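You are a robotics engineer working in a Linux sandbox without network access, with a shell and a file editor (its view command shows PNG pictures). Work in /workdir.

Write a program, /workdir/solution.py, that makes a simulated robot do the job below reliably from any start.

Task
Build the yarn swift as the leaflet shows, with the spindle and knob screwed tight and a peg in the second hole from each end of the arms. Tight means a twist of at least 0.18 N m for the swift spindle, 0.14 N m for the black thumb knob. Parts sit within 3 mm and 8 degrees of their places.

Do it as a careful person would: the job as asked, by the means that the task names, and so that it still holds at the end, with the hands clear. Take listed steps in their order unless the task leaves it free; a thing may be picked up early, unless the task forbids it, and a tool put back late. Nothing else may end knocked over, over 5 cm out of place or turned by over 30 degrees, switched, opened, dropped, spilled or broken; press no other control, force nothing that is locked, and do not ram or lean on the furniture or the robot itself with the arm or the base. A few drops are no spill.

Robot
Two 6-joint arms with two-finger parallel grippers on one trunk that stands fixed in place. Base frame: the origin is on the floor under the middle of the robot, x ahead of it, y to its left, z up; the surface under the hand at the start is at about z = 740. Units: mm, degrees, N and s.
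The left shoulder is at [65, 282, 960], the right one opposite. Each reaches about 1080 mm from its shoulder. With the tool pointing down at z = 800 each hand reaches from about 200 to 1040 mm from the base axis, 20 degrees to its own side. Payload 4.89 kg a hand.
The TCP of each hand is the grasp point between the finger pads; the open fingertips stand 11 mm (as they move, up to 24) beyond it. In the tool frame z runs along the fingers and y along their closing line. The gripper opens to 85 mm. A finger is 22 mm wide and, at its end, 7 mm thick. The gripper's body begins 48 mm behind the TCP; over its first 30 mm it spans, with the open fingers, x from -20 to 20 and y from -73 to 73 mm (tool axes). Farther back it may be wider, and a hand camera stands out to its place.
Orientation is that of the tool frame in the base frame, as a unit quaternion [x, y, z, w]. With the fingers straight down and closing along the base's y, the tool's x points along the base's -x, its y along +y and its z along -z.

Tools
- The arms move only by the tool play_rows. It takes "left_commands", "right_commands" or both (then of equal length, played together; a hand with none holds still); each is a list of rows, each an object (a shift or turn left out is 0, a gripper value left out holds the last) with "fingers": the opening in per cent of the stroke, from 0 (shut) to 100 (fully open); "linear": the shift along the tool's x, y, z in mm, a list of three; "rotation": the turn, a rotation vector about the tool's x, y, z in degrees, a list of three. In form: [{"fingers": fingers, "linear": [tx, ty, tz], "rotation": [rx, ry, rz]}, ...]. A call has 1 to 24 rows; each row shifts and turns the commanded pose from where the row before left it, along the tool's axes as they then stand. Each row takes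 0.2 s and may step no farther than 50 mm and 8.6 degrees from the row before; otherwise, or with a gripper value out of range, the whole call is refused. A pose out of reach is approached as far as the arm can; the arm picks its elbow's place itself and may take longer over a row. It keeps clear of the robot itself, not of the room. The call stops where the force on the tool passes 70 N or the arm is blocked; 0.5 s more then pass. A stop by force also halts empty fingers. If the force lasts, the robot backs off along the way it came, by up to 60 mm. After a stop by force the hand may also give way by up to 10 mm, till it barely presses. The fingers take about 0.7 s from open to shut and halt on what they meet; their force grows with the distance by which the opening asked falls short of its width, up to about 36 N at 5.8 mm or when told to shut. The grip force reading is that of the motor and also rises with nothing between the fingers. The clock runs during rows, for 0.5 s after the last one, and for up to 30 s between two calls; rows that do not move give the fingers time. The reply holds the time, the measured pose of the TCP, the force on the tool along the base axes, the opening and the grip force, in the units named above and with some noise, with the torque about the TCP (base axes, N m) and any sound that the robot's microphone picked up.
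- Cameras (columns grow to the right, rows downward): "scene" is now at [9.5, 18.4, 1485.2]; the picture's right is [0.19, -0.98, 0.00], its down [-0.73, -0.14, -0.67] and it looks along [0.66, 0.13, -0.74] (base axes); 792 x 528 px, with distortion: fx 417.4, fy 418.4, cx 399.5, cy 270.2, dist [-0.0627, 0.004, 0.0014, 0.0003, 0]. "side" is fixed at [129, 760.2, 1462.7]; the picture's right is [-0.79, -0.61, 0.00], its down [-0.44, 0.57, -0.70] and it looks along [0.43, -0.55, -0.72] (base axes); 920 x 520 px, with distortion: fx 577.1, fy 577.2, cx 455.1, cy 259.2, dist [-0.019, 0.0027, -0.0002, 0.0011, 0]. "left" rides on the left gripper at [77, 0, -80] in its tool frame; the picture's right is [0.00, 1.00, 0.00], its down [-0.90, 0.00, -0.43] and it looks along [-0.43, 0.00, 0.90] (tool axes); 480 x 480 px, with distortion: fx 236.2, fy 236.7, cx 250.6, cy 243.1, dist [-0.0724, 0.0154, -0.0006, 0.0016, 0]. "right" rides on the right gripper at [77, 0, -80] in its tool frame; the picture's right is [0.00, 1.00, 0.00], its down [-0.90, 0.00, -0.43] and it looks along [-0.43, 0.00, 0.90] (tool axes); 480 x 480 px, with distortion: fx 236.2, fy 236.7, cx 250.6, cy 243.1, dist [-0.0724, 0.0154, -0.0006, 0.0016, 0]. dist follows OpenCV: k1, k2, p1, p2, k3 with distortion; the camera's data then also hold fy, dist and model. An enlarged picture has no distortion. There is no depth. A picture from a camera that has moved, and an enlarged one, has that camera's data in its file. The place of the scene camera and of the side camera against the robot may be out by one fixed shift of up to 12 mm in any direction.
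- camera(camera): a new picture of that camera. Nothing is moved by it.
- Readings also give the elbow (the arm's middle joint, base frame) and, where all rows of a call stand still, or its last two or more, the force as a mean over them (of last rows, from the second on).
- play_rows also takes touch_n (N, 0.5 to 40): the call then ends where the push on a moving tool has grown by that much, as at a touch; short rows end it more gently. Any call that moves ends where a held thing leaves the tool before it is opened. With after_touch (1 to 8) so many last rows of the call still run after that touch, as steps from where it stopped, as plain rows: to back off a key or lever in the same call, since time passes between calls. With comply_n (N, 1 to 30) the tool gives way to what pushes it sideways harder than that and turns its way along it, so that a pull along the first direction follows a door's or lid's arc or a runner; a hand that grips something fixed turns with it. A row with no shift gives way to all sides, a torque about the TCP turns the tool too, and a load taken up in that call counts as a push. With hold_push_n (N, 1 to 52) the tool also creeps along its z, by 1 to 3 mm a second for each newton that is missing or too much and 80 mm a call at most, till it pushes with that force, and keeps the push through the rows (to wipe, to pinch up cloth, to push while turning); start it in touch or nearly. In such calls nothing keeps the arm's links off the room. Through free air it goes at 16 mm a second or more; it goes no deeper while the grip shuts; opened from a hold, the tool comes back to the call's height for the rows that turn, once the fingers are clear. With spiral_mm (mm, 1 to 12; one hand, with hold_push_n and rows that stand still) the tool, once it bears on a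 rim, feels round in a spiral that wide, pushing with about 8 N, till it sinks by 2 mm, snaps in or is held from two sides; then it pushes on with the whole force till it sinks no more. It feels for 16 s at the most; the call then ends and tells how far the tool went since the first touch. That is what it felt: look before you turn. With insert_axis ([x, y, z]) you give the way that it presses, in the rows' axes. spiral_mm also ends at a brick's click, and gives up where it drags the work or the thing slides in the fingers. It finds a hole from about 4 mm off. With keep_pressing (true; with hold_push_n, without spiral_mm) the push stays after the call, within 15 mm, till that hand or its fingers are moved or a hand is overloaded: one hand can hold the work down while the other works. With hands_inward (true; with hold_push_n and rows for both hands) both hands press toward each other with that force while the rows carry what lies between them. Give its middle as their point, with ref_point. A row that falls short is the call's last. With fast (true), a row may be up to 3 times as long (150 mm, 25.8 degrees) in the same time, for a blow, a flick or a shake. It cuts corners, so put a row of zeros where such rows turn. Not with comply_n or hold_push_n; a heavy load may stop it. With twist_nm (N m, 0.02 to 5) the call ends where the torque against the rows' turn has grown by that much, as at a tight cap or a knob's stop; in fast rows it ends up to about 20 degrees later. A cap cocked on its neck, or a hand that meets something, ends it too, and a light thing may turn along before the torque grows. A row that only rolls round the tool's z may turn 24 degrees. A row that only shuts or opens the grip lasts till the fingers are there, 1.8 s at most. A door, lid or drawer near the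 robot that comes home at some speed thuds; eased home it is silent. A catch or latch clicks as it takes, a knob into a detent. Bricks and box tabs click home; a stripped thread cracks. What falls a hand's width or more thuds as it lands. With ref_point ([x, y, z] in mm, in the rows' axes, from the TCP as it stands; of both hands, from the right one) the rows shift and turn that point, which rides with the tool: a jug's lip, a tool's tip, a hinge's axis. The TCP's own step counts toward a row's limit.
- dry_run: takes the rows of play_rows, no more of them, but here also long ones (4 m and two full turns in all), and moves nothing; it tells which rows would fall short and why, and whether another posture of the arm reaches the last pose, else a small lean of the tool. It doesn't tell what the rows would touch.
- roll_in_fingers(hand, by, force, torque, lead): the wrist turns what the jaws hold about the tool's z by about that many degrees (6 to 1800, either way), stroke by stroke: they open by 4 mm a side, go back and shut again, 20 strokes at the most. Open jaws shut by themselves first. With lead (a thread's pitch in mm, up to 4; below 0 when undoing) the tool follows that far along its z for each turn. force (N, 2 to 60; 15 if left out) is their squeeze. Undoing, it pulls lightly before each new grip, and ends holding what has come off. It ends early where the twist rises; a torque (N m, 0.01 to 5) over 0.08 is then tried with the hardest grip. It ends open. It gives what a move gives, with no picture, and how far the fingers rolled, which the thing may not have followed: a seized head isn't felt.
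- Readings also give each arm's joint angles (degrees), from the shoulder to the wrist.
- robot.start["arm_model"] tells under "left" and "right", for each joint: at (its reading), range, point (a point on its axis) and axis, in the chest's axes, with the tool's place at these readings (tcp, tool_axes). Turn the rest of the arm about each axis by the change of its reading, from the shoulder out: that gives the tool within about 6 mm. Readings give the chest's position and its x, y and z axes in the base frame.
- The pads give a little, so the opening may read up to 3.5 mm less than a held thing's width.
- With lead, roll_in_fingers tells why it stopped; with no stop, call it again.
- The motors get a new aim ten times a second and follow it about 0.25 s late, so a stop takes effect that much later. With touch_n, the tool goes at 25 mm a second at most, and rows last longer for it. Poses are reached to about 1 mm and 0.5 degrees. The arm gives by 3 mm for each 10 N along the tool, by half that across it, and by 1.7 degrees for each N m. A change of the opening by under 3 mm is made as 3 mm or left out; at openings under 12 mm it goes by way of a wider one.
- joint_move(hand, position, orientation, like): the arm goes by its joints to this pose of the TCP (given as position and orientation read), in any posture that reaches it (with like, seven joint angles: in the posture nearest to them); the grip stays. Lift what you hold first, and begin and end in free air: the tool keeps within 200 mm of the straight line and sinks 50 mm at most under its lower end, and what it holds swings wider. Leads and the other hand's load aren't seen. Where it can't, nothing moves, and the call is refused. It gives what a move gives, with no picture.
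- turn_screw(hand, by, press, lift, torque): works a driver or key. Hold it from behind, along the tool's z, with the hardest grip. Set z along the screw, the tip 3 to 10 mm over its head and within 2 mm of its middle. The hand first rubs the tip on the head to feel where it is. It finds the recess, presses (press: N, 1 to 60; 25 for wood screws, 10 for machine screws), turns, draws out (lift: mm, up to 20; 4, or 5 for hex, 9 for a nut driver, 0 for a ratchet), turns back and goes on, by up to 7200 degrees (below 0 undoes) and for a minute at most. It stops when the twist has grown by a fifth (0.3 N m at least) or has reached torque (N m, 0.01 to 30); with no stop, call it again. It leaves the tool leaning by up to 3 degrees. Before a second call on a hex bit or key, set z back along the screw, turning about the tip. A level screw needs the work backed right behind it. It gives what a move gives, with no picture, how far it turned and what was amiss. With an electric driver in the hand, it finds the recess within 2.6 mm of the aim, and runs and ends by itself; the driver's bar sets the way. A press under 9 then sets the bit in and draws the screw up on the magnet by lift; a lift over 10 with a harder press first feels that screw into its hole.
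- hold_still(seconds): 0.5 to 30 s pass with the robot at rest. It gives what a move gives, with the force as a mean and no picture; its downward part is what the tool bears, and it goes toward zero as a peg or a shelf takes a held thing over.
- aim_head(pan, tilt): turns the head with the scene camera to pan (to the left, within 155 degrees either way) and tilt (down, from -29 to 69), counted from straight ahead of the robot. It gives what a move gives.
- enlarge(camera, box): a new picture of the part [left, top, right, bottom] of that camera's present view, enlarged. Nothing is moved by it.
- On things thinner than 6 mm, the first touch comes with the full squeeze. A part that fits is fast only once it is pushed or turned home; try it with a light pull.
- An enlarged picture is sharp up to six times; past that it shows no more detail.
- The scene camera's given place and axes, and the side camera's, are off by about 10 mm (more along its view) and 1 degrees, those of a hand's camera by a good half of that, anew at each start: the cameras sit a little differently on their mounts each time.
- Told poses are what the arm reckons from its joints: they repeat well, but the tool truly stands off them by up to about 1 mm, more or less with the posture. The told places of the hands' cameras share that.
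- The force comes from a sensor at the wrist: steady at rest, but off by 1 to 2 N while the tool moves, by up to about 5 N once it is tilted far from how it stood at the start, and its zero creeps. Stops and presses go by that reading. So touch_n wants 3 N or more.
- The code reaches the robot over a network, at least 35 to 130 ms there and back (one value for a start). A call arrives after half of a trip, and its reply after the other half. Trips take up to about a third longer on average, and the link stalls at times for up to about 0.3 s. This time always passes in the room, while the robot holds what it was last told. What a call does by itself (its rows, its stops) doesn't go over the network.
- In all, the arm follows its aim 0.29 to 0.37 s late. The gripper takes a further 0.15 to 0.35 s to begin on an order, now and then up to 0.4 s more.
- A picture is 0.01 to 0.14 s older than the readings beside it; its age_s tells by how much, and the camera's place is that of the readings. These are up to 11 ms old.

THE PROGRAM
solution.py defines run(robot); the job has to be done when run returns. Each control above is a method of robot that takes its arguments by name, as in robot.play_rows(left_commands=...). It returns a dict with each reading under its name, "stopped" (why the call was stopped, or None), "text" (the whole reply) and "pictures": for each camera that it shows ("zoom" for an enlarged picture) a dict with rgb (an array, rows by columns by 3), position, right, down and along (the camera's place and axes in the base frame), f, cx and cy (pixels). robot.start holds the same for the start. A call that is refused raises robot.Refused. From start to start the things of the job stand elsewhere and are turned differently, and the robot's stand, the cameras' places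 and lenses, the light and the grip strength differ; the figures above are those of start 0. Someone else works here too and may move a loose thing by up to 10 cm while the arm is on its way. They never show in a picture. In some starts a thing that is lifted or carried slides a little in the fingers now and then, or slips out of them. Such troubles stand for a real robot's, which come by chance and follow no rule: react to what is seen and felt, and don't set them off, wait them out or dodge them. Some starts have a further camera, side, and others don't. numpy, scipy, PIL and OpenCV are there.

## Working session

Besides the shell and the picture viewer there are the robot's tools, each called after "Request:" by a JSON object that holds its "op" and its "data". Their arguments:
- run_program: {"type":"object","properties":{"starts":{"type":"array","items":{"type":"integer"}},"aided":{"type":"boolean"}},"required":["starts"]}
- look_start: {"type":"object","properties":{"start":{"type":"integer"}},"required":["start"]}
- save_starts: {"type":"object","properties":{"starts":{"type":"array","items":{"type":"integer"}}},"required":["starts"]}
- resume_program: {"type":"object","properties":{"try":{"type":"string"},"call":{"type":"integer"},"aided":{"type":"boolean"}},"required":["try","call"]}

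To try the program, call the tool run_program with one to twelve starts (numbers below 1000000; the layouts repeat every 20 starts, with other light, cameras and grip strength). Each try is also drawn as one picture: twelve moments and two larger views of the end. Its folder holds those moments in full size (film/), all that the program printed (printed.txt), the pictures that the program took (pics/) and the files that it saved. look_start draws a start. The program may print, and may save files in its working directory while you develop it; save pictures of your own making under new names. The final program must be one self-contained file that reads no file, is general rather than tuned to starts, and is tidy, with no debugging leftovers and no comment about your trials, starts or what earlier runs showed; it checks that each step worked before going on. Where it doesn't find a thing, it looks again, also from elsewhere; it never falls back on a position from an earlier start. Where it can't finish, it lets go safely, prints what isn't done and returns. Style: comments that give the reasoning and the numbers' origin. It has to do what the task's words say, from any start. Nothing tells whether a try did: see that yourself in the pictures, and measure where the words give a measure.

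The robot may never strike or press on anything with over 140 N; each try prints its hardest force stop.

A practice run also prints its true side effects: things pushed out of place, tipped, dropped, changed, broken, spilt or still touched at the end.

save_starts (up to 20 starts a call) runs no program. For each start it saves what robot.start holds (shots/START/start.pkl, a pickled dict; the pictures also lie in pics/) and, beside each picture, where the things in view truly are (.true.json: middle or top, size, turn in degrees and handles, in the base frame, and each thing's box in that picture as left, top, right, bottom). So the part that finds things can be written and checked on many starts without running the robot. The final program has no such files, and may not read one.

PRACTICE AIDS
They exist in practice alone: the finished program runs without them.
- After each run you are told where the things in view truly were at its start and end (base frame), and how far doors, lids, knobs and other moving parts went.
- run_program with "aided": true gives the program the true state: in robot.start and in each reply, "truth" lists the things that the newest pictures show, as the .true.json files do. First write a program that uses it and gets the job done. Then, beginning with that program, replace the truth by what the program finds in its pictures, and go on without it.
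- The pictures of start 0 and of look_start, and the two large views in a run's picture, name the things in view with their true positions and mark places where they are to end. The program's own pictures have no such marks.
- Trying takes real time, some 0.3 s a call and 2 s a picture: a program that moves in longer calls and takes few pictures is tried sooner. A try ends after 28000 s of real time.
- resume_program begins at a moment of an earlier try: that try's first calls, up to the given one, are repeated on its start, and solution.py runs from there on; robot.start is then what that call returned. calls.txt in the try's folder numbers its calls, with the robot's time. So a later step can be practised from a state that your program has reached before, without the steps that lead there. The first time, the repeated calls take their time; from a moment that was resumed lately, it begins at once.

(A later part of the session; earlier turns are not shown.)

Request:
{"op": "run_program", "data": {"starts": [160,161,162,163,164,165,166,167,168,169,170,171]}}

```text
start 160: the program ran to its end; ended at 1196 s after 752 calls; force stops 0; side effects: none; picture: runs/055_start160/film.png
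truly, at the start (base frame, mm): notched swift foot middle [701.0, 131.0, 752.0], turned 49.0 degrees; swift cross foot middle [693.0, 348.0, 758.0], turned -2.0 degrees; wooden spacer middle [540.0, -159.0, 757.0], turned -29.0 degrees; nylon bearing ring middle [613.0, -129.0, 750.0], turned -13.0 degrees; brass washer middle [552.0, -313.0, 748.0], turned -84.0 degrees; pale swift arm middle [663.0, 550.0, 755.0], turned -25.0 degrees; dark swift arm middle [693.0, 401.0, 755.0], turned 179.0 degrees; yarn peg middle [803.0, -98.0, 800.0], turned -86.0 degrees; yarn peg middle [807.0, -173.0, 800.0], turned -86.0 degrees; yarn peg middle [812.0, -248.0, 800.0], turned -86.0 degrees; yarn peg middle [732.0, -253.0, 800.0], turned -86.0 degrees; swift spindle middle [723.0, -103.0, 801.0], turned -86.0 degrees; black thumb knob middle [541.0, -257.0, 756.0], turned 25.0 degrees; parts board middle [692.0, -180.0, 754.0], turned -86.0 degrees; parts board middle [695.0, 428.0, 743.0], turned -92.0 degrees; leaflet middle [1001.0, 183.0, 873.0], turned -88.0 degrees
truly, at the end (base frame, mm): notched swift foot middle [648.0, 120.0, 752.0], turned 38.0 degrees; swift cross foot middle [648.0, 120.0, 752.0], turned -51.0 degrees; wooden spacer middle [648.0, 120.0, 791.0], turned -35.0 degrees; nylon bearing ring middle [648.0, 120.0, 806.0], turned -19.0 degrees; brass washer middle [648.0, 120.0, 833.0], turned -47.0 degrees; pale swift arm middle [649.0, 119.0, 820.0], turned 36.0 degrees; dark swift arm middle [649.0, 119.0, 820.0], turned 128.0 degrees; yarn peg middle [752.0, 195.0, 866.0], turned -43.0 degrees; yarn peg middle [571.0, 221.0, 866.0], turned -85.0 degrees; yarn peg middle [727.0, 17.0, 866.0], turned -84.0 degrees; yarn peg middle [545.0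, 43.0, 866.0], turned -85.0 degrees; swift spindle middle [648.0, 120.0, 796.0], turned -111.0 degrees; black thumb knob middle [648.0, 120.0, 849.0], turned 138.0 degrees; parts board middle [695.0, 428.0, 743.0], turned -92.0 degrees
done: lay the notched foot
done: fit the cross foot
the spindle is tight at 0.47 N m
done: screw in the spindle
done: slide on the spacer
done: slide on the nylon ring
done: slide on the pale arm
done: fit the dark arm
the brass washer stopped 18 mm short; trying again
done: slide on the washer
the thumb knob is tight at 0.37 N m
done: screw on the knob
done: set the four pegs

start 161: the program ran to its end; ended at 1217 s after 790 calls; force stops 0; side effects: none; picture: runs/055_start161/film.png
truly, at the start (base frame, mm): notched swift foot middle [605.0, 14.0, 752.0], turned 178.0 degrees; swift cross foot middle [600.0, 310.0, 757.0], turned 174.0 degrees; wooden spacer middle [548.0, -101.0, 757.0], turned -37.0 degrees; nylon bearing ring middle [432.0, -114.0, 750.0], turned -121.0 degrees; brass washer middle [519.0, -264.0, 750.0], turned 104.0 degrees; pale swift arm middle [603.0, 517.0, 755.0], turned -2.0 degrees; dark swift arm middle [600.0, 437.0, 755.0], turned -2.0 degrees; yarn peg middle [710.0, -124.0, 800.0], turned -89.0 degrees; yarn peg middle [710.0, -199.0, 800.0], turned -89.0 degrees; yarn peg middle [711.0, -274.0, 800.0], turned -89.0 degrees; yarn peg middle [631.0, -275.0, 800.0], turned -89.0 degrees; swift spindle middle [630.0, -125.0, 801.0], turned -89.0 degrees; black thumb knob middle [439.0, -289.0, 756.0], turned 107.0 degrees; parts board middle [600.0, 437.0, 743.0], turned -92.0 degrees; parts board middle [595.0, -201.0, 754.0], turned -89.0 degrees; leaflet middle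 [929.0, 280.0, 873.0], turned -97.0 degrees
truly, at the end (base frame, mm): notched swift foot middle [554.0, 99.0, 752.0], turned 133.0 degrees; swift cross foot middle [554.0, 99.0, 752.0], turned -137.0 degrees; wooden spacer middle [555.0, 99.0, 791.0], turned -38.0 degrees; nylon bearing ring middle [554.0, 99.0, 806.0], turned -122.0 degrees; brass washer middle [554.0, 99.0, 833.0], turned 102.0 degrees; pale swift arm middle [555.0, 99.0, 820.0], turned -48.0 degrees; dark swift arm middle [555.0, 99.0, 820.0], turned 42.0 degrees; yarn peg middle [650.0, 186.0, 866.0], turned -89.0 degrees; yarn peg middle [468.0, 194.0, 866.0], turned -89.0 degrees; yarn peg middle [641.0, 5.0, 866.0], turned -90.0 degrees; yarn peg middle [460.0, 13.0, 866.0], turned -90.0 degrees; swift spindle middle [554.0, 99.0, 796.0], turned -105.0 degrees; black thumb knob middle [554.0, 99.0, 849.0], turned -134.0 degrees; parts board middle [600.0, 437.0, 743.0], turned -92.0 degrees; parts board middle [595.0, -201.0, 754.0], turned -89.0 degrees
done: lay the notched foot
done: fit the cross foot
the spindle is tight at 0.43 N m
done: screw in the spindle
done: slide on the spacer
done: slide on the nylon ring
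done: slide on the pale arm
done: fit the dark arm
done: slide on the washer
the thumb knob is tight at 0.37 N m
done: screw on the knob
done: set the four pegs

start 162: the program ran to its end; ended at 1202 s after 765 calls; force stops 0; side effects: none; picture: runs/055_start162/film.png
truly, at the start (base frame, mm): notched swift foot middle [676.0, 159.0, 752.0], turned -84.0 degrees; swift cross foot middle [616.0, 430.0, 758.0], turned -8.0 degrees; wooden spacer middle [613.0, -92.0, 757.0], turned -7.0 degrees; nylon bearing ring middle [498.0, -193.0, 750.0], turned -27.0 degrees; brass washer middle [499.0, -87.0, 750.0], turned -78.0 degrees; pale swift arm middle [638.0, 588.0, 755.0], turned -8.0 degrees; dark swift arm middle [627.0, 509.0, 755.0], turned -8.0 degrees; yarn peg middle [746.0, -54.0, 800.0], turned -83.0 degrees; yarn peg middle [756.0, -128.0, 800.0], turned -83.0 degrees; yarn peg middle [765.0, -202.0, 800.0], turned -83.0 degrees; yarn peg middle [685.0, -212.0, 800.0], turned -83.0 degrees; swift spindle middle [667.0, -63.0, 801.0], turned -83.0 degrees; black thumb knob middle [520.0, -285.0, 754.0], turned -168.0 degrees; parts board middle [627.0, 509.0, 743.0], turned -98.0 degrees; parts board middle [641.0, -142.0, 754.0], turned -83.0 degrees; leaflet middle [969.0, 258.0, 873.0], turned -80.0 degrees
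truly, at the end (base frame, mm): notched swift foot middle [600.0, 170.0, 752.0], turned -55.0 degrees; swift cross foot middle [600.0, 170.0, 752.0], turned 35.0 degrees; wooden spacer middle [600.0, 170.0, 791.0], turned -10.0 degrees; nylon bearing ring middle [600.0, 171.0, 806.0], turned -30.0 degrees; brass washer middle [600.0, 170.0, 833.0], turned -81.0 degrees; pale swift arm middle [600.0, 170.0, 820.0], turned -57.0 degrees; dark swift arm middle [600.0, 170.0, 820.0], turned 32.0 degrees; yarn peg middle [708.0, 239.0, 866.0], turned -36.0 degrees; yarn peg middle [530.0, 278.0, 866.0], turned -80.0 degrees; yarn peg middle [669.0, 62.0, 866.0], turned -80.0 degrees; yarn peg middle [491.0, 102.0, 866.0], turned -80.0 degrees; swift spindle middle [600.0, 170.0, 796.0], turned -107.0 degrees; black thumb knob middle [600.0, 170.0, 849.0], turned 10.0 degrees; parts board middle [627.0, 509.0, 743.0], turned -98.0 degrees
done: lay the notched foot
the cross foot stopped 11 mm short; trying again
done: fit the cross foot
the spindle is tight at 0.48 N m
done: screw in the spindle
done: slide on the spacer
done: slide on the nylon ring
done: slide on the pale arm
done: fit the dark arm
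done: slide on the washer
the thumb knob is no longer where it was seen; starting this step again
the thumb knob is tight at 0.36 N m
done: screw on the knob
done: set the four pegs

start 163: the program ran to its end; ended at 1300 s after 833 calls; force stops 0; side effects: none; picture: runs/055_start163/film.png
truly, at the start (base frame, mm): notched swift foot middle [565.0, 173.0, 752.0], turned -32.0 degrees; swift cross foot middle [531.0, 414.0, 758.0], turned 3.0 degrees; wooden spacer middle [509.0, -174.0, 757.0], turned 109.0 degrees; nylon bearing ring middle [382.0, -31.0, 750.0], turned -104.0 degrees; brass washer middle [399.0, -214.0, 750.0], turned -159.0 degrees; pale swift arm middle [524.0, 574.0, 755.0], turned 3.0 degrees; dark swift arm middle [528.0, 494.0, 755.0], turned 3.0 degrees; yarn peg middle [653.0, -41.0, 800.0], turned -86.0 degrees; yarn peg middle [658.0, -115.0, 800.0], turned -86.0 degrees; yarn peg middle [664.0, -190.0, 800.0], turned -86.0 degrees; yarn peg middle [584.0, -196.0, 800.0], turned -86.0 degrees; swift spindle middle [573.0, -47.0, 801.0], turned -86.0 degrees; black thumb knob middle [433.0, -292.0, 750.0], turned -13.0 degrees; parts board middle [544.0, -124.0, 754.0], turned -86.0 degrees; parts board middle [528.0, 494.0, 743.0], turned -87.0 degrees; leaflet middle [869.0, 239.0, 873.0], turned -89.0 degrees
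truly, at the end (base frame, mm): notched swift foot middle [502.0, 183.0, 752.0], turned -97.0 degrees; swift cross foot middle [502.0, 183.0, 752.0], turned -7.0 degrees; wooden spacer middle [502.0, 183.0, 791.0], turned 101.0 degrees; nylon bearing ring middle [503.0, 183.0, 806.0], turned -107.0 degrees; brass washer middle [502.0, 183.0, 833.0], turned -160.0 degrees; pale swift arm middle [502.0, 183.0, 820.0], turned 82.0 degrees; dark swift arm middle [502.0, 183.0, 820.0], turned -7.0 degrees; yarn peg middle [521.0, 310.0, 866.0], turned -85.0 degrees; yarn peg middle [630.0, 168.0, 866.0], turned -85.0 degrees; yarn peg middle [375.0, 199.0, 866.0], turned -84.0 degrees; yarn peg middle [484.0, 56.0, 866.0], turned -84.0 degrees; swift spindle middle [502.0, 183.0, 796.0], turned -155.0 degrees; black thumb knob middle [502.0, 183.0, 849.0], turned 102.0 degrees; parts board middle [528.0, 494.0, 743.0], turned -87.0 degrees
done: lay the notched foot
done: fit the cross foot
the spindle is tight at 0.39 N m
done: screw in the spindle
the spacer is no longer where it was seen; starting this step again
done: slide on the spacer
done: slide on the nylon ring
done: slide on the pale arm
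done: fit the dark arm
done: slide on the washer
the thumb knob is tight at 0.34 N m
done: screw on the knob
done: set the four pegs

start 164: the program ran to its end; ended at 1314 s after 878 calls; force stops 0; side effects: none; picture: runs/055_start164/film.png
truly, at the start (base frame, mm): notched swift foot middle [577.0, 71.0, 752.0], turned -180.0 degrees; swift cross foot middle [508.0, 220.0, 758.0], turned -15.0 degrees; wooden spacer middle [471.0, -400.0, 757.0], turned 170.0 degrees; nylon bearing ring middle [390.0, -301.0, 750.0], turned 23.0 degrees; brass washer middle [517.0, -267.0, 750.0], turned 63.0 degrees; pale swift arm middle [549.0, 375.0, 755.0], turned -15.0 degrees; dark swift arm middle [529.0, 298.0, 755.0], turned -15.0 degrees; yarn peg middle [651.0, -277.0, 800.0], turned -99.0 degrees; yarn peg middle [638.0, -351.0, 800.0], turned -99.0 degrees; yarn peg middle [626.0, -425.0, 800.0], turned -99.0 degrees; yarn peg middle [547.0, -412.0, 800.0], turned -99.0 degrees; swift spindle middle [572.0, -264.0, 801.0], turned -99.0 degrees; black thumb knob middle [389.0, -401.0, 756.0], turned -137.0 degrees; parts board middle [525.0, -332.0, 754.0], turned -99.0 degrees; leaflet middle [865.0, 72.0, 873.0], turned -83.0 degrees; parts board middle [529.0, 298.0, 743.0], turned -105.0 degrees
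truly, at the end (base frame, mm): notched swift foot middle [575.0, -19.0, 752.0], turned -141.0 degrees; swift cross foot middle [575.0, -19.0, 752.0], turned -50.0 degrees; wooden spacer middle [576.0, -19.0, 791.0], turned -162.0 degrees; nylon bearing ring middle [575.0, -19.0, 806.0], turned 18.0 degrees; brass washer middle [575.0, -19.0, 833.0], turned 59.0 degrees; pale swift arm middle [576.0, -19.0, 820.0], turned 38.0 degrees; dark swift arm middle [576.0, -19.0, 820.0], turned -51.0 degrees; yarn peg middle [677.0, 61.0, 866.0], turned -102.0 degrees; yarn peg middle [495.0, 80.0, 866.0], turned -103.0 degrees; yarn peg middle [475.0, -98.0, 866.0], turned -100.0 degrees; yarn peg middle [657.0, -118.0, 866.0], turned -100.0 degrees; swift spindle middle [575.0, -19.0, 796.0], turned 116.0 degrees; black thumb knob middle [575.0, -19.0, 849.0], turned -28.0 degrees; parts board middle [525.0, -332.0, 754.0], turned -99.0 degrees; parts board middle [529.0, 298.0, 743.0], turned -105.0 degrees
done: lay the notched foot
done: fit the cross foot
the spindle stopped 15 mm short; trying again
the spindle stopped 16 mm short; trying again
the spindle is tight at 0.37 N m
done: screw in the spindle
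the spacer is no longer where it was seen; starting this step again
done: slide on the spacer
done: slide on the nylon ring
done: slide on the pale arm
done: fit the dark arm
done: slide on the washer
the thumb knob is tight at 0.26 N m
done: screw on the knob
the peg catches in its hole; trying again
done: set the four pegs

start 165: the program ran to its end; ended at 1322 s after 808 calls; force stops 0; side effects: none; picture: runs/055_start165/film.png
truly, at the start (base frame, mm): notched swift foot middle [617.0, 134.0, 752.0], turned 81.0 degrees; swift cross foot middle [595.0, 360.0, 758.0], turned 0.0 degrees; wooden spacer middle [532.0, -150.0, 757.0], turned 73.0 degrees; nylon bearing ring middle [460.0, -70.0, 750.0], turned -19.0 degrees; brass washer middle [689.0, -334.0, 744.0], turned 40.0 degrees; pale swift arm middle [595.0, 520.0, 755.0], turned 0.0 degrees; dark swift arm middle [595.0, 440.0, 755.0], turned 0.0 degrees; yarn peg middle [704.0, -96.0, 800.0], turned -85.0 degrees; yarn peg middle [710.0, -171.0, 800.0], turned -85.0 degrees; yarn peg middle [716.0, -246.0, 800.0], turned -85.0 degrees; yarn peg middle [636.0, -252.0, 800.0], turned -85.0 degrees; swift spindle middle [624.0, -103.0, 801.0], turned -85.0 degrees; black thumb knob middle [484.0, -275.0, 756.0], turned 170.0 degrees; parts board middle [595.0, -180.0, 754.0], turned -85.0 degrees; parts board middle [595.0, 440.0, 743.0], turned -90.0 degrees; leaflet middle [911.0, 191.0, 873.0], turned -91.0 degrees
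truly, at the end (base frame, mm): notched swift foot middle [553.0, 129.0, 752.0], turned 32.0 degrees; swift cross foot middle [553.0, 129.0, 752.0], turned -57.0 degrees; wooden spacer middle [552.0, 129.0, 791.0], turned 72.0 degrees; nylon bearing ring middle [552.0, 129.0, 806.0], turned 39.0 degrees; brass washer middle [552.0, 129.0, 833.0], turned 30.0 degrees; pale swift arm middle [553.0, 129.0, 820.0], turned 32.0 degrees; dark swift arm middle [552.0, 129.0, 820.0], turned -58.0 degrees; yarn peg middle [661.0, 196.0, 866.0], turned -84.0 degrees; yarn peg middle [485.0, 238.0, 866.0], turned -84.0 degrees; yarn peg middle [620.0, 20.0, 866.0], turned -85.0 degrees; yarn peg middle [444.0, 61.0, 866.0], turned -84.0 degrees; swift spindle middle [553.0, 129.0, 796.0], turned -117.0 degrees; black thumb knob middle [553.0, 129.0, 849.0], turned -72.0 degrees; parts board middle [595.0, 440.0, 743.0], turned -90.0 degrees; parts board middle [595.0, -180.0, 754.0], turned -85.0 degrees
the notched foot slipped out of the fingers; starting this step again
the notched foot is not in its place
done: lay the notched foot
the cross foot stopped 11 mm short; trying again
the cross foot stopped 11 mm short; trying again
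done: fit the cross foot
the spindle is tight at 0.47 N m
done: screw in the spindle
done: slide on the spacer
done: slide on the nylon ring
done: slide on the pale arm
done: fit the dark arm
done: slide on the washer
the thumb knob is tight at 0.34 N m
done: screw on the knob
done: set the four pegs

start 166: the program ran to its end; ended at 1241 s after 760 calls; force stops 0; side effects: none; picture: runs/055_start166/film.png
truly, at the start (base frame, mm): notched swift foot middle [572.0, 147.0, 752.0], turned -23.0 degrees; swift cross foot middle [546.0, 298.0, 758.0], turned -16.0 degrees; wooden spacer middle [426.0, -376.0, 751.0], turned 88.0 degrees; nylon bearing ring middle [525.0, -214.0, 750.0], turned -39.0 degrees; brass washer middle [435.0, -173.0, 750.0], turned 90.0 degrees; pale swift arm middle [552.0, 484.0, 755.0], turned -10.0 degrees; dark swift arm middle [589.0, 384.0, 755.0], turned -1.0 degrees; yarn peg middle [702.0, -159.0, 800.0], turned -88.0 degrees; yarn peg middle [704.0, -234.0, 800.0], turned -88.0 degrees; yarn peg middle [707.0, -309.0, 800.0], turned -88.0 degrees; yarn peg middle [627.0, -312.0, 800.0], turned -88.0 degrees; swift spindle middle [622.0, -162.0, 801.0], turned -88.0 degrees; black thumb knob middle [434.0, -272.0, 756.0], turned 49.0 degrees; parts board middle [589.0, -238.0, 754.0], turned -88.0 degrees; parts board middle [589.0, 384.0, 743.0], turned -91.0 degrees; leaflet middle [921.0, 125.0, 873.0], turned -81.0 degrees
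truly, at the end (base frame, mm): notched swift foot middle [554.0, 62.0, 752.0], turned -46.0 degrees; swift cross foot middle [554.0, 62.0, 752.0], turned 44.0 degrees; wooden spacer middle [554.0, 62.0, 791.0], turned 58.0 degrees; nylon bearing ring middle [553.0, 63.0, 806.0], turned -39.0 degrees; brass washer middle [553.0, 62.0, 833.0], turned 89.0 degrees; pale swift arm middle [554.0, 63.0, 820.0], turned -46.0 degrees; dark swift arm middle [554.0, 62.0, 820.0], turned 45.0 degrees; yarn peg middle [646.0, 152.0, 866.0], turned -88.0 degrees; yarn peg middle [463.0, -27.0, 866.0], turned -87.0 degrees; yarn peg middle [644.0, -29.0, 866.0], turned -87.0 degrees; yarn peg middle [464.0, 154.0, 866.0], turned -67.0 degrees; swift spindle middle [554.0, 62.0, 796.0], turned -111.0 degrees; black thumb knob middle [554.0, 62.0, 849.0], turned 172.0 degrees; parts board middle [589.0, 384.0, 743.0], turned -91.0 degrees; parts board middle [589.0, -238.0, 754.0], turned -88.0 degrees
done: lay the notched foot
done: fit the cross foot
the spindle is tight at 0.51 N m
done: screw in the spindle
done: slide on the spacer
done: slide on the nylon ring
done: slide on the pale arm
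done: fit the dark arm
done: slide on the washer
the thumb knob is tight at 0.35 N m
done: screw on the knob
done: set the four pegs

start 167: the program ran to its end; ended at 1188 s after 754 calls; force stops 0; side effects: none; picture: runs/055_start167/film.png
truly, at the start (base frame, mm): notched swift foot middle [604.0, -18.0, 752.0], turned -140.0 degrees; swift cross foot middle [595.0, 210.0, 758.0], turned 0.0 degrees; wooden spacer middle [491.0, -452.0, 757.0], turned 75.0 degrees; nylon bearing ring middle [424.0, -282.0, 748.0], turned -79.0 degrees; brass washer middle [426.0, -409.0, 747.0], turned -52.0 degrees; pale swift arm middle [551.0, 390.0, 755.0], turned 173.0 degrees; dark swift arm middle [595.0, 290.0, 755.0], turned 0.0 degrees; yarn peg middle [710.0, -275.0, 800.0], turned -90.0 degrees; yarn peg middle [710.0, -350.0, 800.0], turned -90.0 degrees; yarn peg middle [710.0, -425.0, 800.0], turned -90.0 degrees; yarn peg middle [630.0, -425.0, 800.0], turned -90.0 degrees; swift spindle middle [630.0, -275.0, 801.0], turned -90.0 degrees; black thumb knob middle [616.0, -381.0, 756.0], turned -156.0 degrees; parts board middle [595.0, -350.0, 754.0], turned -90.0 degrees; parts board middle [595.0, 290.0, 743.0], turned -90.0 degrees; leaflet middle [930.0, 52.0, 873.0], turned -81.0 degrees
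truly, at the end (base frame, mm): notched swift foot middle [554.0, -9.0, 752.0], turned -138.0 degrees; swift cross foot middle [554.0, -9.0, 752.0], turned -47.0 degrees; wooden spacer middle [555.0, -9.0, 791.0], turned 70.0 degrees; nylon bearing ring middle [554.0, -9.0, 806.0], turned -79.0 degrees; brass washer middle [554.0, -9.0, 833.0], turned -53.0 degrees; pale swift arm middle [554.0, -9.0, 820.0], turned -139.0 degrees; dark swift arm middle [554.0, -9.0, 820.0], turned -47.0 degrees; yarn peg middle [650.0, 76.0, 866.0], turned -90.0 degrees; yarn peg middle [467.0, 86.0, 866.0], turned -90.0 degrees; yarn peg middle [458.0, -94.0, 866.0], turned -90.0 degrees; yarn peg middle [641.0, -103.0, 866.0], turned -90.0 degrees; swift spindle middle [554.0, -9.0, 796.0], turned -107.0 degrees; black thumb knob middle [554.0, -9.0, 849.0], turned -22.0 degrees; parts board middle [595.0, -350.0, 754.0], turned -90.0 degrees; parts board middle [595.0, 290.0, 743.0], turned -90.0 degrees
done: lay the notched foot
done: fit the cross foot
the spindle is tight at 0.47 N m
done: screw in the spindle
done: slide on the spacer
done: slide on the nylon ring
done: slide on the pale arm
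done: fit the dark arm
the right arm cannot reach its pose; starting this step again
done: slide on the washer
the thumb knob is tight at 0.40 N m
done: screw on the knob
done: set the four pegs

start 168: the program ran to its end; ended at 1294 s after 824 calls; force stops 0; side effects: none; picture: runs/055_start168/film.png
truly, at the start (base frame, mm): notched swift foot middle [649.0, 153.0, 752.0], turned -145.0 degrees; swift cross foot middle [645.0, 310.0, 758.0], turned 0.0 degrees; wooden spacer middle [576.0, -382.0, 754.0], turned 105.0 degrees; nylon bearing ring middle [489.0, -224.0, 750.0], turned 44.0 degrees; brass washer middle [561.0, -257.0, 750.0], turned -13.0 degrees; pale swift arm middle [621.0, 524.0, 754.0], turned -14.0 degrees; dark swift arm middle [645.0, 390.0, 755.0], turned 0.0 degrees; yarn peg middle [752.0, -168.0, 800.0], turned -89.0 degrees; yarn peg middle [753.0, -243.0, 800.0], turned -89.0 degrees; yarn peg middle [754.0, -318.0, 800.0], turned -89.0 degrees; yarn peg middle [674.0, -320.0, 800.0], turned -89.0 degrees; swift spindle middle [672.0, -170.0, 801.0], turned -89.0 degrees; black thumb knob middle [518.0, -318.0, 756.0], turned -25.0 degrees; parts board middle [638.0, -245.0, 754.0], turned -89.0 degrees; parts board middle [645.0, 390.0, 743.0], turned -90.0 degrees
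truly, at the end (base frame, mm): notched swift foot middle [605.0, 58.0, 752.0], turned -139.0 degrees; swift cross foot middle [605.0, 58.0, 752.0], turned -48.0 degrees; wooden spacer middle [605.0, 59.0, 791.0], turned 99.0 degrees; nylon bearing ring middle [605.0, 58.0, 806.0], turned 40.0 degrees; brass washer middle [605.0, 58.0, 833.0], turned -15.0 degrees; pale swift arm middle [605.0, 58.0, 820.0], turned 39.0 degrees; dark swift arm middle [605.0, 58.0, 820.0], turned -50.0 degrees; yarn peg middle [705.0, 139.0, 866.0], turned -88.0 degrees; yarn peg middle [523.0, 155.0, 866.0], turned -88.0 degrees; yarn peg middle [507.0, -24.0, 866.0], turned -89.0 degrees; yarn peg middle [689.0, -40.0, 866.0], turned -88.0 degrees; swift spindle middle [605.0, 58.0, 796.0], turned -104.0 degrees; black thumb knob middle [605.0, 58.0, 849.0], turned 89.0 degrees; parts board middle [645.0, 390.0, 743.0], turned -90.0 degrees; parts board middle [638.0, -245.0, 754.0], turned -89.0 degrees
done: lay the notched foot
done: fit the cross foot
the spindle is tight at 0.44 N m
done: screw in the spindle
done: slide on the spacer
done: slide on the nylon ring
done: slide on the pale arm
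done: fit the dark arm
done: slide on the washer
the thumb knob is tight at 0.34 N m
done: screw on the knob
done: set the four pegs

start 169: the program ran to its end; ended at 1189 s after 768 calls; force stops 0; side effects: none; picture: runs/055_start169/film.png
truly, at the start (base frame, mm): notched swift foot middle [647.0, 196.0, 752.0], turned -107.0 degrees; swift cross foot middle [642.0, 417.0, 758.0], turned -4.0 degrees; wooden spacer middle [537.0, -114.0, 757.0], turned -158.0 degrees; nylon bearing ring middle [678.0, -29.0, 748.0], turned 80.0 degrees; brass washer middle [479.0, -21.0, 744.0], turned -116.0 degrees; pale swift arm middle [655.0, 577.0, 755.0], turned -4.0 degrees; dark swift arm middle [649.0, 497.0, 755.0], turned -4.0 degrees; yarn peg middle [763.0, -86.0, 800.0], turned -91.0 degrees; yarn peg middle [762.0, -161.0, 800.0], turned -91.0 degrees; yarn peg middle [761.0, -236.0, 800.0], turned -91.0 degrees; yarn peg middle [681.0, -235.0, 800.0], turned -91.0 degrees; swift spindle middle [683.0, -85.0, 801.0], turned -91.0 degrees; black thumb knob middle [482.0, -245.0, 755.0], turned 145.0 degrees; parts board middle [649.0, 497.0, 743.0], turned -94.0 degrees; parts board middle [647.0, -159.0, 754.0], turned -91.0 degrees; leaflet middle [965.0, 318.0, 873.0], turned -93.0 degrees
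truly, at the end (base frame, mm): notched swift foot middle [601.0, 170.0, 752.0], turned -137.0 degrees; swift cross foot middle [601.0, 170.0, 752.0], turned -47.0 degrees; wooden spacer middle [601.0, 170.0, 791.0], turned -169.0 degrees; nylon bearing ring middle [601.0, 171.0, 806.0], turned 106.0 degrees; brass washer middle [601.0, 170.0, 833.0], turned -68.0 degrees; pale swift arm middle [601.0, 170.0, 820.0], turned 42.0 degrees; dark swift arm middle [601.0, 170.0, 820.0], turned -47.0 degrees; yarn peg middle [697.0, 256.0, 866.0], turned -45.0 degrees; yarn peg middle [514.0, 264.0, 866.0], turned -91.0 degrees; yarn peg middle [688.0, 77.0, 866.0], turned -91.0 degrees; yarn peg middle [505.0, 85.0, 866.0], turned -91.0 degrees; swift spindle middle [601.0, 170.0, 796.0], turned -113.0 degrees; black thumb knob middle [601.0, 170.0, 849.0], turned -101.0 degrees; parts board middle [649.0, 497.0, 743.0], turned -94.0 degrees
done: lay the notched foot
done: fit the cross foot
the spindle is tight at 0.54 N m
done: screw in the spindle
done: slide on the spacer
done: slide on the nylon ring
done: slide on the pale arm
the dark arm slipped out of the fingers; starting this step again
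the dark arm is not in its place
done: fit the dark arm
done: slide on the washer
the thumb knob is tight at 0.39 N m
done: screw on the knob
done: set the four pegs

start 170: the program ran to its end; ended at 1319 s after 840 calls; force stops 0; side effects: none; picture: runs/055_start170/film.png
truly, at the start (base frame, mm): notched swift foot middle [779.0, -111.0, 752.0], turned 23.0 degrees; swift cross foot middle [773.0, 190.0, 756.0], turned 5.0 degrees; wooden spacer middle [704.0, -251.0, 757.0], turned -138.0 degrees; nylon bearing ring middle [707.0, -320.0, 750.0], turned 77.0 degrees; brass washer middle [650.0, -477.0, 748.0], turned 163.0 degrees; pale swift arm middle [720.0, 391.0, 755.0], turned 6.0 degrees; dark swift arm middle [729.0, 312.0, 755.0], turned 6.0 degrees; yarn peg middle [860.0, -275.0, 800.0], turned -90.0 degrees; yarn peg middle [860.0, -350.0, 800.0], turned -90.0 degrees; yarn peg middle [860.0, -425.0, 800.0], turned -90.0 degrees; yarn peg middle [780.0, -425.0, 800.0], turned -90.0 degrees; swift spindle middle [780.0, -275.0, 801.0], turned -90.0 degrees; black thumb knob middle [579.0, -447.0, 754.0], turned 137.0 degrees; parts board middle [745.0, -350.0, 754.0], turned -90.0 degrees; parts board middle [729.0, 312.0, 743.0], turned -84.0 degrees
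truly, at the end (base frame, mm): notched swift foot middle [700.0, -3.0, 752.0], turned 43.0 degrees; swift cross foot middle [699.0, -3.0, 752.0], turned -47.0 degrees; wooden spacer middle [700.0, -4.0, 791.0], turned -147.0 degrees; nylon bearing ring middle [700.0, -3.0, 806.0], turned 76.0 degrees; brass washer middle [699.0, -3.0, 833.0], turned 71.0 degrees; pale swift arm middle [700.0, -3.0, 820.0], turned 42.0 degrees; dark swift arm middle [700.0, -3.0, 820.0], turned -47.0 degrees; yarn peg middle [796.0, 82.0, 866.0], turned -56.0 degrees; yarn peg middle [614.0, 91.0, 866.0], turned -90.0 degrees; yarn peg middle [604.0, -89.0, 866.0], turned -90.0 degrees; yarn peg middle [787.0, -98.0, 866.0], turned -90.0 degrees; swift spindle middle [700.0, -3.0, 796.0], turned -104.0 degrees; black thumb knob middle [700.0, -3.0, 849.0], turned -129.0 degrees; parts board middle [745.0, -350.0, 754.0], turned -90.0 degrees; parts board middle [729.0, 312.0, 743.0], turned -84.0 degrees
done: lay the notched foot
done: fit the cross foot
the spindle is tight at 0.38 N m
done: screw in the spindle
done: slide on the spacer
done: slide on the nylon ring
done: slide on the pale arm
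done: fit the dark arm
done: slide on the washer
the thumb knob stopped 4 mm short; trying again
the thumb knob stopped 3 mm short; trying again
the thumb knob stopped 4 mm short; trying again
the thumb knob is tight at 0.26 N m
done: screw on the knob
done: set the four pegs

start 171: the program ran to its end; ended at 1314 s after 806 calls; force stops 0; side effects: none; picture: runs/055_start171/film.png
truly, at the start (base frame, mm): notched swift foot middle [725.0, 231.0, 752.0], turned -4.0 degrees; swift cross foot middle [759.0, 365.0, 757.0], turned 157.0 degrees; wooden spacer middle [596.0, -125.0, 757.0], turned -164.0 degrees; nylon bearing ring middle [592.0, -63.0, 750.0], turned -12.0 degrees; brass washer middle [593.0, -282.0, 744.0], turned 98.0 degrees; pale swift arm middle [760.0, 623.0, 753.0], turned 6.0 degrees; dark swift arm middle [745.0, 490.0, 755.0], turned 0.0 degrees; yarn peg middle [849.0, -63.0, 800.0], turned -97.0 degrees; yarn peg middle [839.0, -137.0, 800.0], turned -97.0 degrees; yarn peg middle [830.0, -212.0, 800.0], turned -97.0 degrees; yarn peg middle [751.0, -202.0, 800.0], turned -97.0 degrees; swift spindle middle [769.0, -53.0, 801.0], turned -97.0 degrees; black thumb knob middle [608.0, -211.0, 756.0], turned -3.0 degrees; parts board middle [725.0, -123.0, 754.0], turned -97.0 degrees; parts board middle [745.0, 490.0, 743.0], turned -90.0 degrees
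truly, at the end (base frame, mm): notched swift foot middle [670.0, 136.0, 752.0], turned -47.0 degrees; swift cross foot middle [670.0, 136.0, 752.0], turned -136.0 degrees; wooden spacer middle [669.0, 136.0, 791.0], turned -164.0 degrees; nylon bearing ring middle [669.0, 136.0, 806.0], turned -12.0 degrees; brass washer middle [669.0, 136.0, 833.0], turned 101.0 degrees; pale swift arm middle [670.0, 136.0, 820.0], turned -47.0 degrees; dark swift arm middle [670.0, 136.0, 820.0], turned 44.0 degrees; yarn peg middle [762.0, 224.0, 866.0], turned -60.0 degrees; yarn peg middle [582.0, 229.0, 866.0], turned -99.0 degrees; yarn peg middle [578.0, 47.0, 866.0], turned -101.0 degrees; yarn peg middle [758.0, 43.0, 866.0], turned -99.0 degrees; swift spindle middle [670.0, 136.0, 796.0], turned -116.0 degrees; black thumb knob middle [670.0, 136.0, 849.0], turned 116.0 degrees; parts board middle [745.0, 490.0, 743.0], turned -90.0 degrees
done: lay the notched foot
done: fit the cross foot
the spindle is tight at 0.52 N m
done: screw in the spindle
done: slide on the spacer
done: slide on the nylon ring
done: slide on the pale arm
done: fit the dark arm
done: slide on the washer
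the thumb knob is tight at 0.36 N m
done: screw on the knob
done: set the four pegs
```

View /workdir/runs/055_start169/film.png

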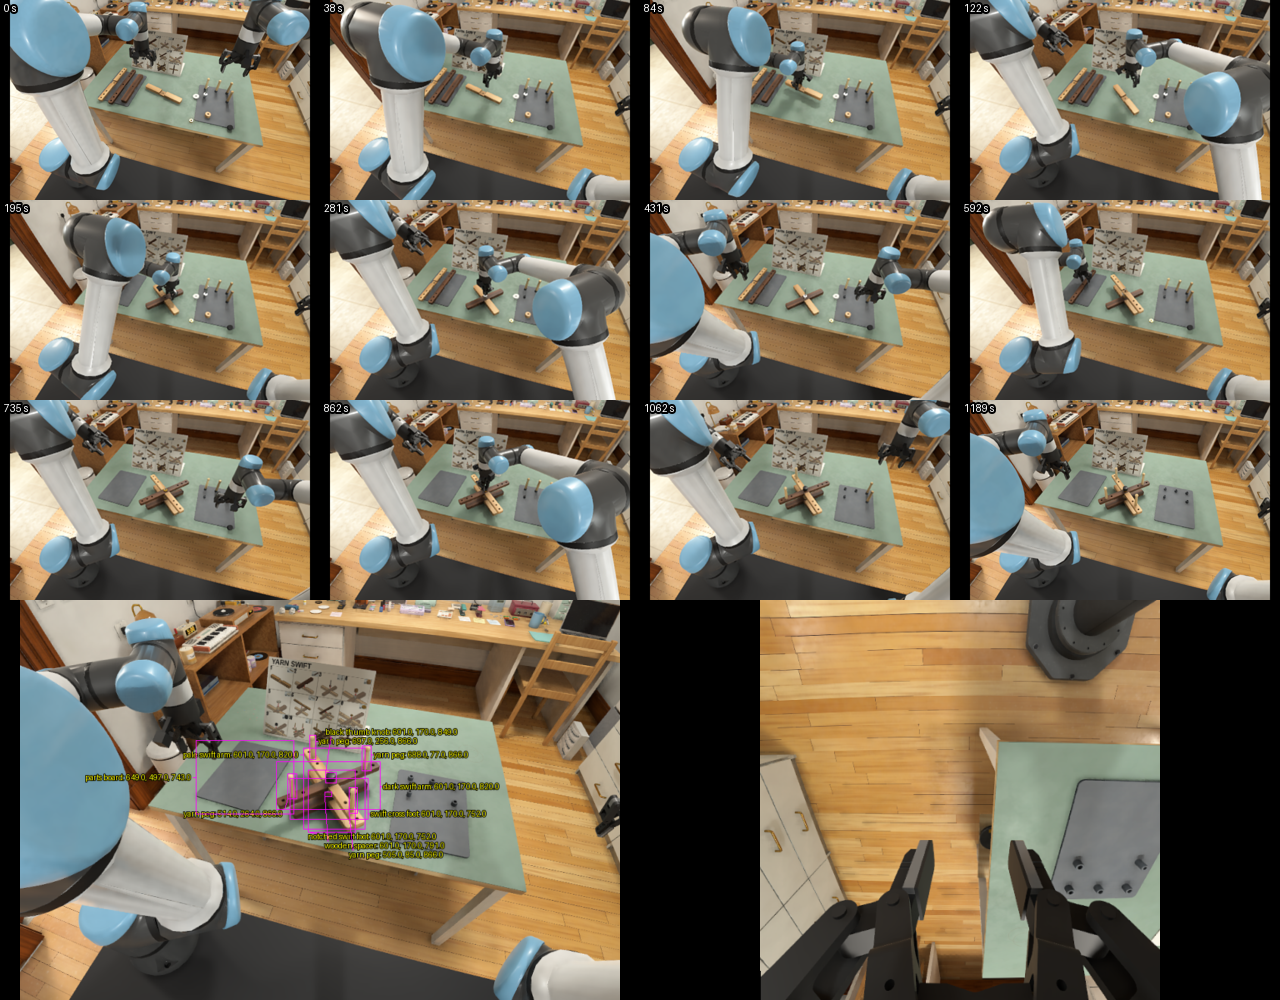

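```bash
cd /workdir; cp solution.py solution_055.py.bak; cat src/b_parts.py
```

```text
# --------------------------------------------------------------------- parts
# A part's origin is the middle of its underside; z is up and a bar lies along
# x.  Sizes were measured on the kit's parts.  An outline is a list of points
# with their tangents, one row of six numbers each.

def arc(centre, radius, count, span=360.0, u=X, v=Y):
    angle = np.radians(((np.arange(count) + 0.5) / count - 0.5) * span)[:, None]
    return np.hstack([centre + radius * (np.cos(angle) * u + np.sin(angle) * v),
                      np.cos(angle) * v - np.sin(angle) * u])


def line(start, end, count):
    start, end = np.array(start, float), np.array(end, float)
    share = ((np.arange(count) + 0.5) / count)[:, None]
    return np.hstack([start + share * (end - start), np.tile(unit(end - start), (count, 1))])


class Bar:
    """A foot or an arm, with a half-lap notch in its top or its underside."""
    round = tall = False

    def __init__(self, name, colour, length, width, height, holes, notch_up):
        self.name, self.colour, self.holes, self.notch_up = name, colour, holes, notch_up
        self.length, self.width, self.height, self.bare = length, width, height, self

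    def outline(self, eye):
        end, side, top = self.length / 2, self.width / 2, self.height
        notch = side + 0.5
        edges = []
        for s in (1, -1):
            # The edges have a 1.5 mm chamfer; a side that faces the camera
            # shows its lower edge as well.
            levels = [(side, top - 1.4)] + [(side, 1.0)] * int(s * eye[1] > side + 20)
            for y, z in levels:
                edges += [line([k * (notch + 2), s * y, z], [k * (end - 8), s * y, z], 16) for k in (1, -1)]
            edges.append(line([s * end, 8 - side, top - 1], [s * end, side - 8, top - 1], 6))
            if self.notch_up:
                edges += [line([s * notch, 3 - side, top], [s * notch, side - 3, top], 6),
                          line([3 - notch, s * side, top / 2], [notch - 3, s * side, top / 2], 4)]
        for x, radius in self.holes:
            z = (top / 2 if self.notch_up and x == 0 else top) - (1.0 if radius > 3.55 else 0.0)
            edges.append(arc([x, 0, z], radius, 24 if x == 0 else 12))
        return np.vstack(edges)

    def rolled(self, roll):
        """An upright bar that looks like this one rolled by quarter turns, and its pose in this one's frame."""
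        flat = roll % 180 == 0
        width, height = (self.width, self.height) if flat else (self.height, self.width)
        double = Bar(self.name, self.colour, self.length, width, height,
                     self.holes if flat else [], flat and self.notch_up == (roll == 0))
        return double, Pose(Z * self.height / 2, turn(-X * roll)).moved(-Z * height / 2)

    def contains(self, points):
        """A bar's outline leaves out by itself what the bar hides."""
        return np.zeros(points.shape[:-1], bool)

    def patches(self, lying=False):
        """Points that show the part's colour, and points that must not."""
        end, top = self.length / 2, self.height
        along = np.linspace(10 - end, end - 10, 14)
        inside = [[x, s * (self.width / 2 - 6), top] for x in along for s in (1, -1)]
        outside = [[s * (end + gap), y, top] for s in (1, -1) for gap in (8, 16) for y in (-6, 6)]
        outside += [[x, s * (self.width / 2 + 8), top] for x in along[1::4] for s in (1, -1)]
        return np.array(inside), np.array(outside)

    def body(self):
        """Points over the part's surface, for clearance checks."""
        return np.array([[x, y, z] for x in np.linspace(-0.5, 0.5, 61) * self.length
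                         for y in np.linspace(-0.5, 0.5, 5) * self.width for z in (0, self.height)])


class Round:
    """A turned part.  Its outline is drawn with x pointing toward the camera.

    circles are its sharp edges (radius, z), walls its solid stretches (radius,
    z, radius, z), ball is (radius, z), and face is the (radius, z) of the
    coloured top that the search looks for.  stem holds the circles and walls
    that do not show while it stands in its place; `bare` is the part with them.
    """
    round = True

    def __init__(self, name, colour, width, height, circles, walls=(), ball=None, face=None, stem=None):
        self.name, self.colour, self.width, self.height = name, colour, width, height
        self.circles, self.walls, self.ball = circles, walls, ball
        self.face = face or (width / 2, height)
        self.length, self.tall = max(width, height), height > 2 * width
        self.bare = self if stem is None else Round(name, colour, width, height, circles + stem[0],
                                                    walls + stem[1], ball, face)

    def lower_end(self, top):
        """The bare part up to that height."""
        return Round(self.name, None, self.width, top, [c for c in self.bare.circles if c[1] <= top],
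                     [w for w in self.bare.walls if w[3] <= top])

    def outline(self, eye):
        edges = [arc(Z * z, r, int(12 + 2 * r)) for r, z in self.circles]
        for r0, z0, r1, z1 in self.walls:
            edges += [line([0, s * r0, z0], [0, s * r1, z1], int(2 + (z1 - z0) / 3)) for s in (1, -1)]
        if self.ball:
            r, z = self.ball
            edges.append(arc(Z * z, r, 36, span=260, u=np.cross(unit(eye - Z * z), Y)))
        return np.vstack(edges)

    def contains(self, points):
        """Which points lie more than 0.5 mm deep in the part."""
        radius, height = np.hypot(points[..., 0], points[..., 1]) + 0.5, points[..., 2]
        inside = [(z0 < height) & (height < z1) & (radius < r0 + (r1 - r0) * (height - z0) / (z1 - z0))
                  for r0, z0, r1, z1 in self.walls]
        if self.ball:
            inside.append(np.hypot(radius, height - self.ball[1]) < self.ball[0])
        return np.any(inside + [height < -1e3], axis=0)

    def patches(self, lying=False):
        if self.ball or lying:
            flanks = [(r0, z) for r0, z0, _, z1 in self.walls for z in np.arange(z0 + 2, z1 - 1, 5.0)]
            # The spindle's thin rod mirrors the board, so only its collar counts.
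            inside = [[0, s * 0.4 * r, z] for r, z in flanks for s in (1, -1) if r > 5]
            outside = [[0, s * (r + 6), z] for r, z in flanks for s in (1, -1)]
            return np.array(inside), np.array(outside + [[0, s, self.height + 6] for s in (-4, 4)])
        r, z = self.face
        return arc(Z * z, max(r - 4, 8.5), 12)[:, :3], arc(Z * z, r + 5, 12, span=240, u=-X)[:, :3]

    def body(self):
        return np.vstack([arc(Z * z, r0, 12)[:, :3] for r0, z0, _, z1 in self.bare.walls
                          for z in np.linspace(z0, z1, int(2 + (z1 - z0) / 10))]
                         + [arc(Z * self.height, 5, 6)[:, :3]])


class Countersunk(Round):
    """A hole with a 45 degree chamfer, whose near rim hides its bore from a low camera."""

    def __init__(self, name, bore, chamfer):
        super().__init__(name, None, bore, 0, [(bore / 2, -chamfer), (bore / 2 + chamfer, 0)])
        self.rim = bore / 2 + chamfer

    def contains(self, points):
        depth = -points[..., 2]
        return (depth > 0) & (np.hypot(points[..., 0], points[..., 1]) > self.rim - depth + 0.1)


ARM_HOLES = [(s * x, 5.0) for x in (95, 128, 161) for s in (1, -1)]
SECOND_HOLE = 128.0  # from the middle of an arm: the second hole from its end

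NOTCHED_FOOT = Bar("notched foot", "pale", 280, 40, 24, [(0, 3.55)], notch_up=True)
CROSS_FOOT = Bar("cross foot", "dark", 280, 40, 24, [(0, 3.6)], notch_up=False)
PALE_ARM = Bar("pale arm", "pale", 360, 34, 18, [(0, 4.4)] + ARM_HOLES, notch_up=True)
DARK_ARM = Bar("dark arm", "dark", 360, 34, 18, [(0, 4.4)] + ARM_HOLES, notch_up=False)
SPACER = Round("spacer", "pale", 34, 22, [(17, 20.8), (4.4, 20.8), (17, 0.6), (4.4, 1.2)], [(17, 1.5, 17, 20.5)],
               stem=([(15.8, 0), (15.8, 22)], []))
RING = Round("nylon ring", "white", 42, 9, [(21, 7.8), (4.4, 7.8), (21, 0.3)], [(21, 0.8, 21, 7.4)])
WASHER = Round("brass washer", "brass", 24, 9, [(12, 8.1), (11.2, 9), (4.4, 8.1), (5.2, 9), (11.9, 0.5)],
               [(12, 0.8, 12, 7.7)])
KNOB = Round("thumb knob", "black", 30, 20, [(14, 19.4), (14.8, 14), (14.9, 0.6), (4.3, 0.4)], [(15, 1, 15, 17)])
SPINDLE = Round("spindle", "steel", 26, 108, [(12.4, 37.8), (2.85, 108.3), (12.6, 22.1)],
                [(3.9, 39, 3.9, 106), (13, 22.6, 13, 37.4)], face=(13, 38), stem=([(2.2, 0.5)], [(3, 1.5, 3, 21)]))
PEG = Round("peg", "pale", 18, 106, [], [(8, 17, 8, 42), (8, 42, 6.6, 86)], ball=(9.2, 97),
            stem=([(8, 16.1), (3.9, 0.3)], [(4.55, 1.5, 4.55, 15)]))
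SOCKET = Round("socket", "black", 18, 16, [], [(9, 0, 9, 16)])

# Single features to aim at, each with its origin in the plane of its mouth.
FOOT_HOLE = Round("foot's hole", None, 7, 0, [(3.55, 0)])
PEG_HOLE = Countersunk("peg hole", 10, 1.2)
ROD_TIP = Round("rod's tip", None, 8, 0, [(2.85, 0.3)], [(3.9, -12, 3.9, -2)])


def middle(part, pose):
    return pose.moved(Z * part.height / 2)


def on_side(part, centre, direction):
    """The pose of a round part that lies with its top toward `direction`."""
    return Pose(centre, turn(Z * direction) @ turn(Y * 90)).moved(-Z * part.height / 2)


def about_middle(part, pose, rotation):
    """The part's pose after a turn about its middle, given in its own axes."""
    return (middle(part, pose) @ Pose(np.zeros(3), turn(rotation))).moved(-Z * part.height / 2)
```

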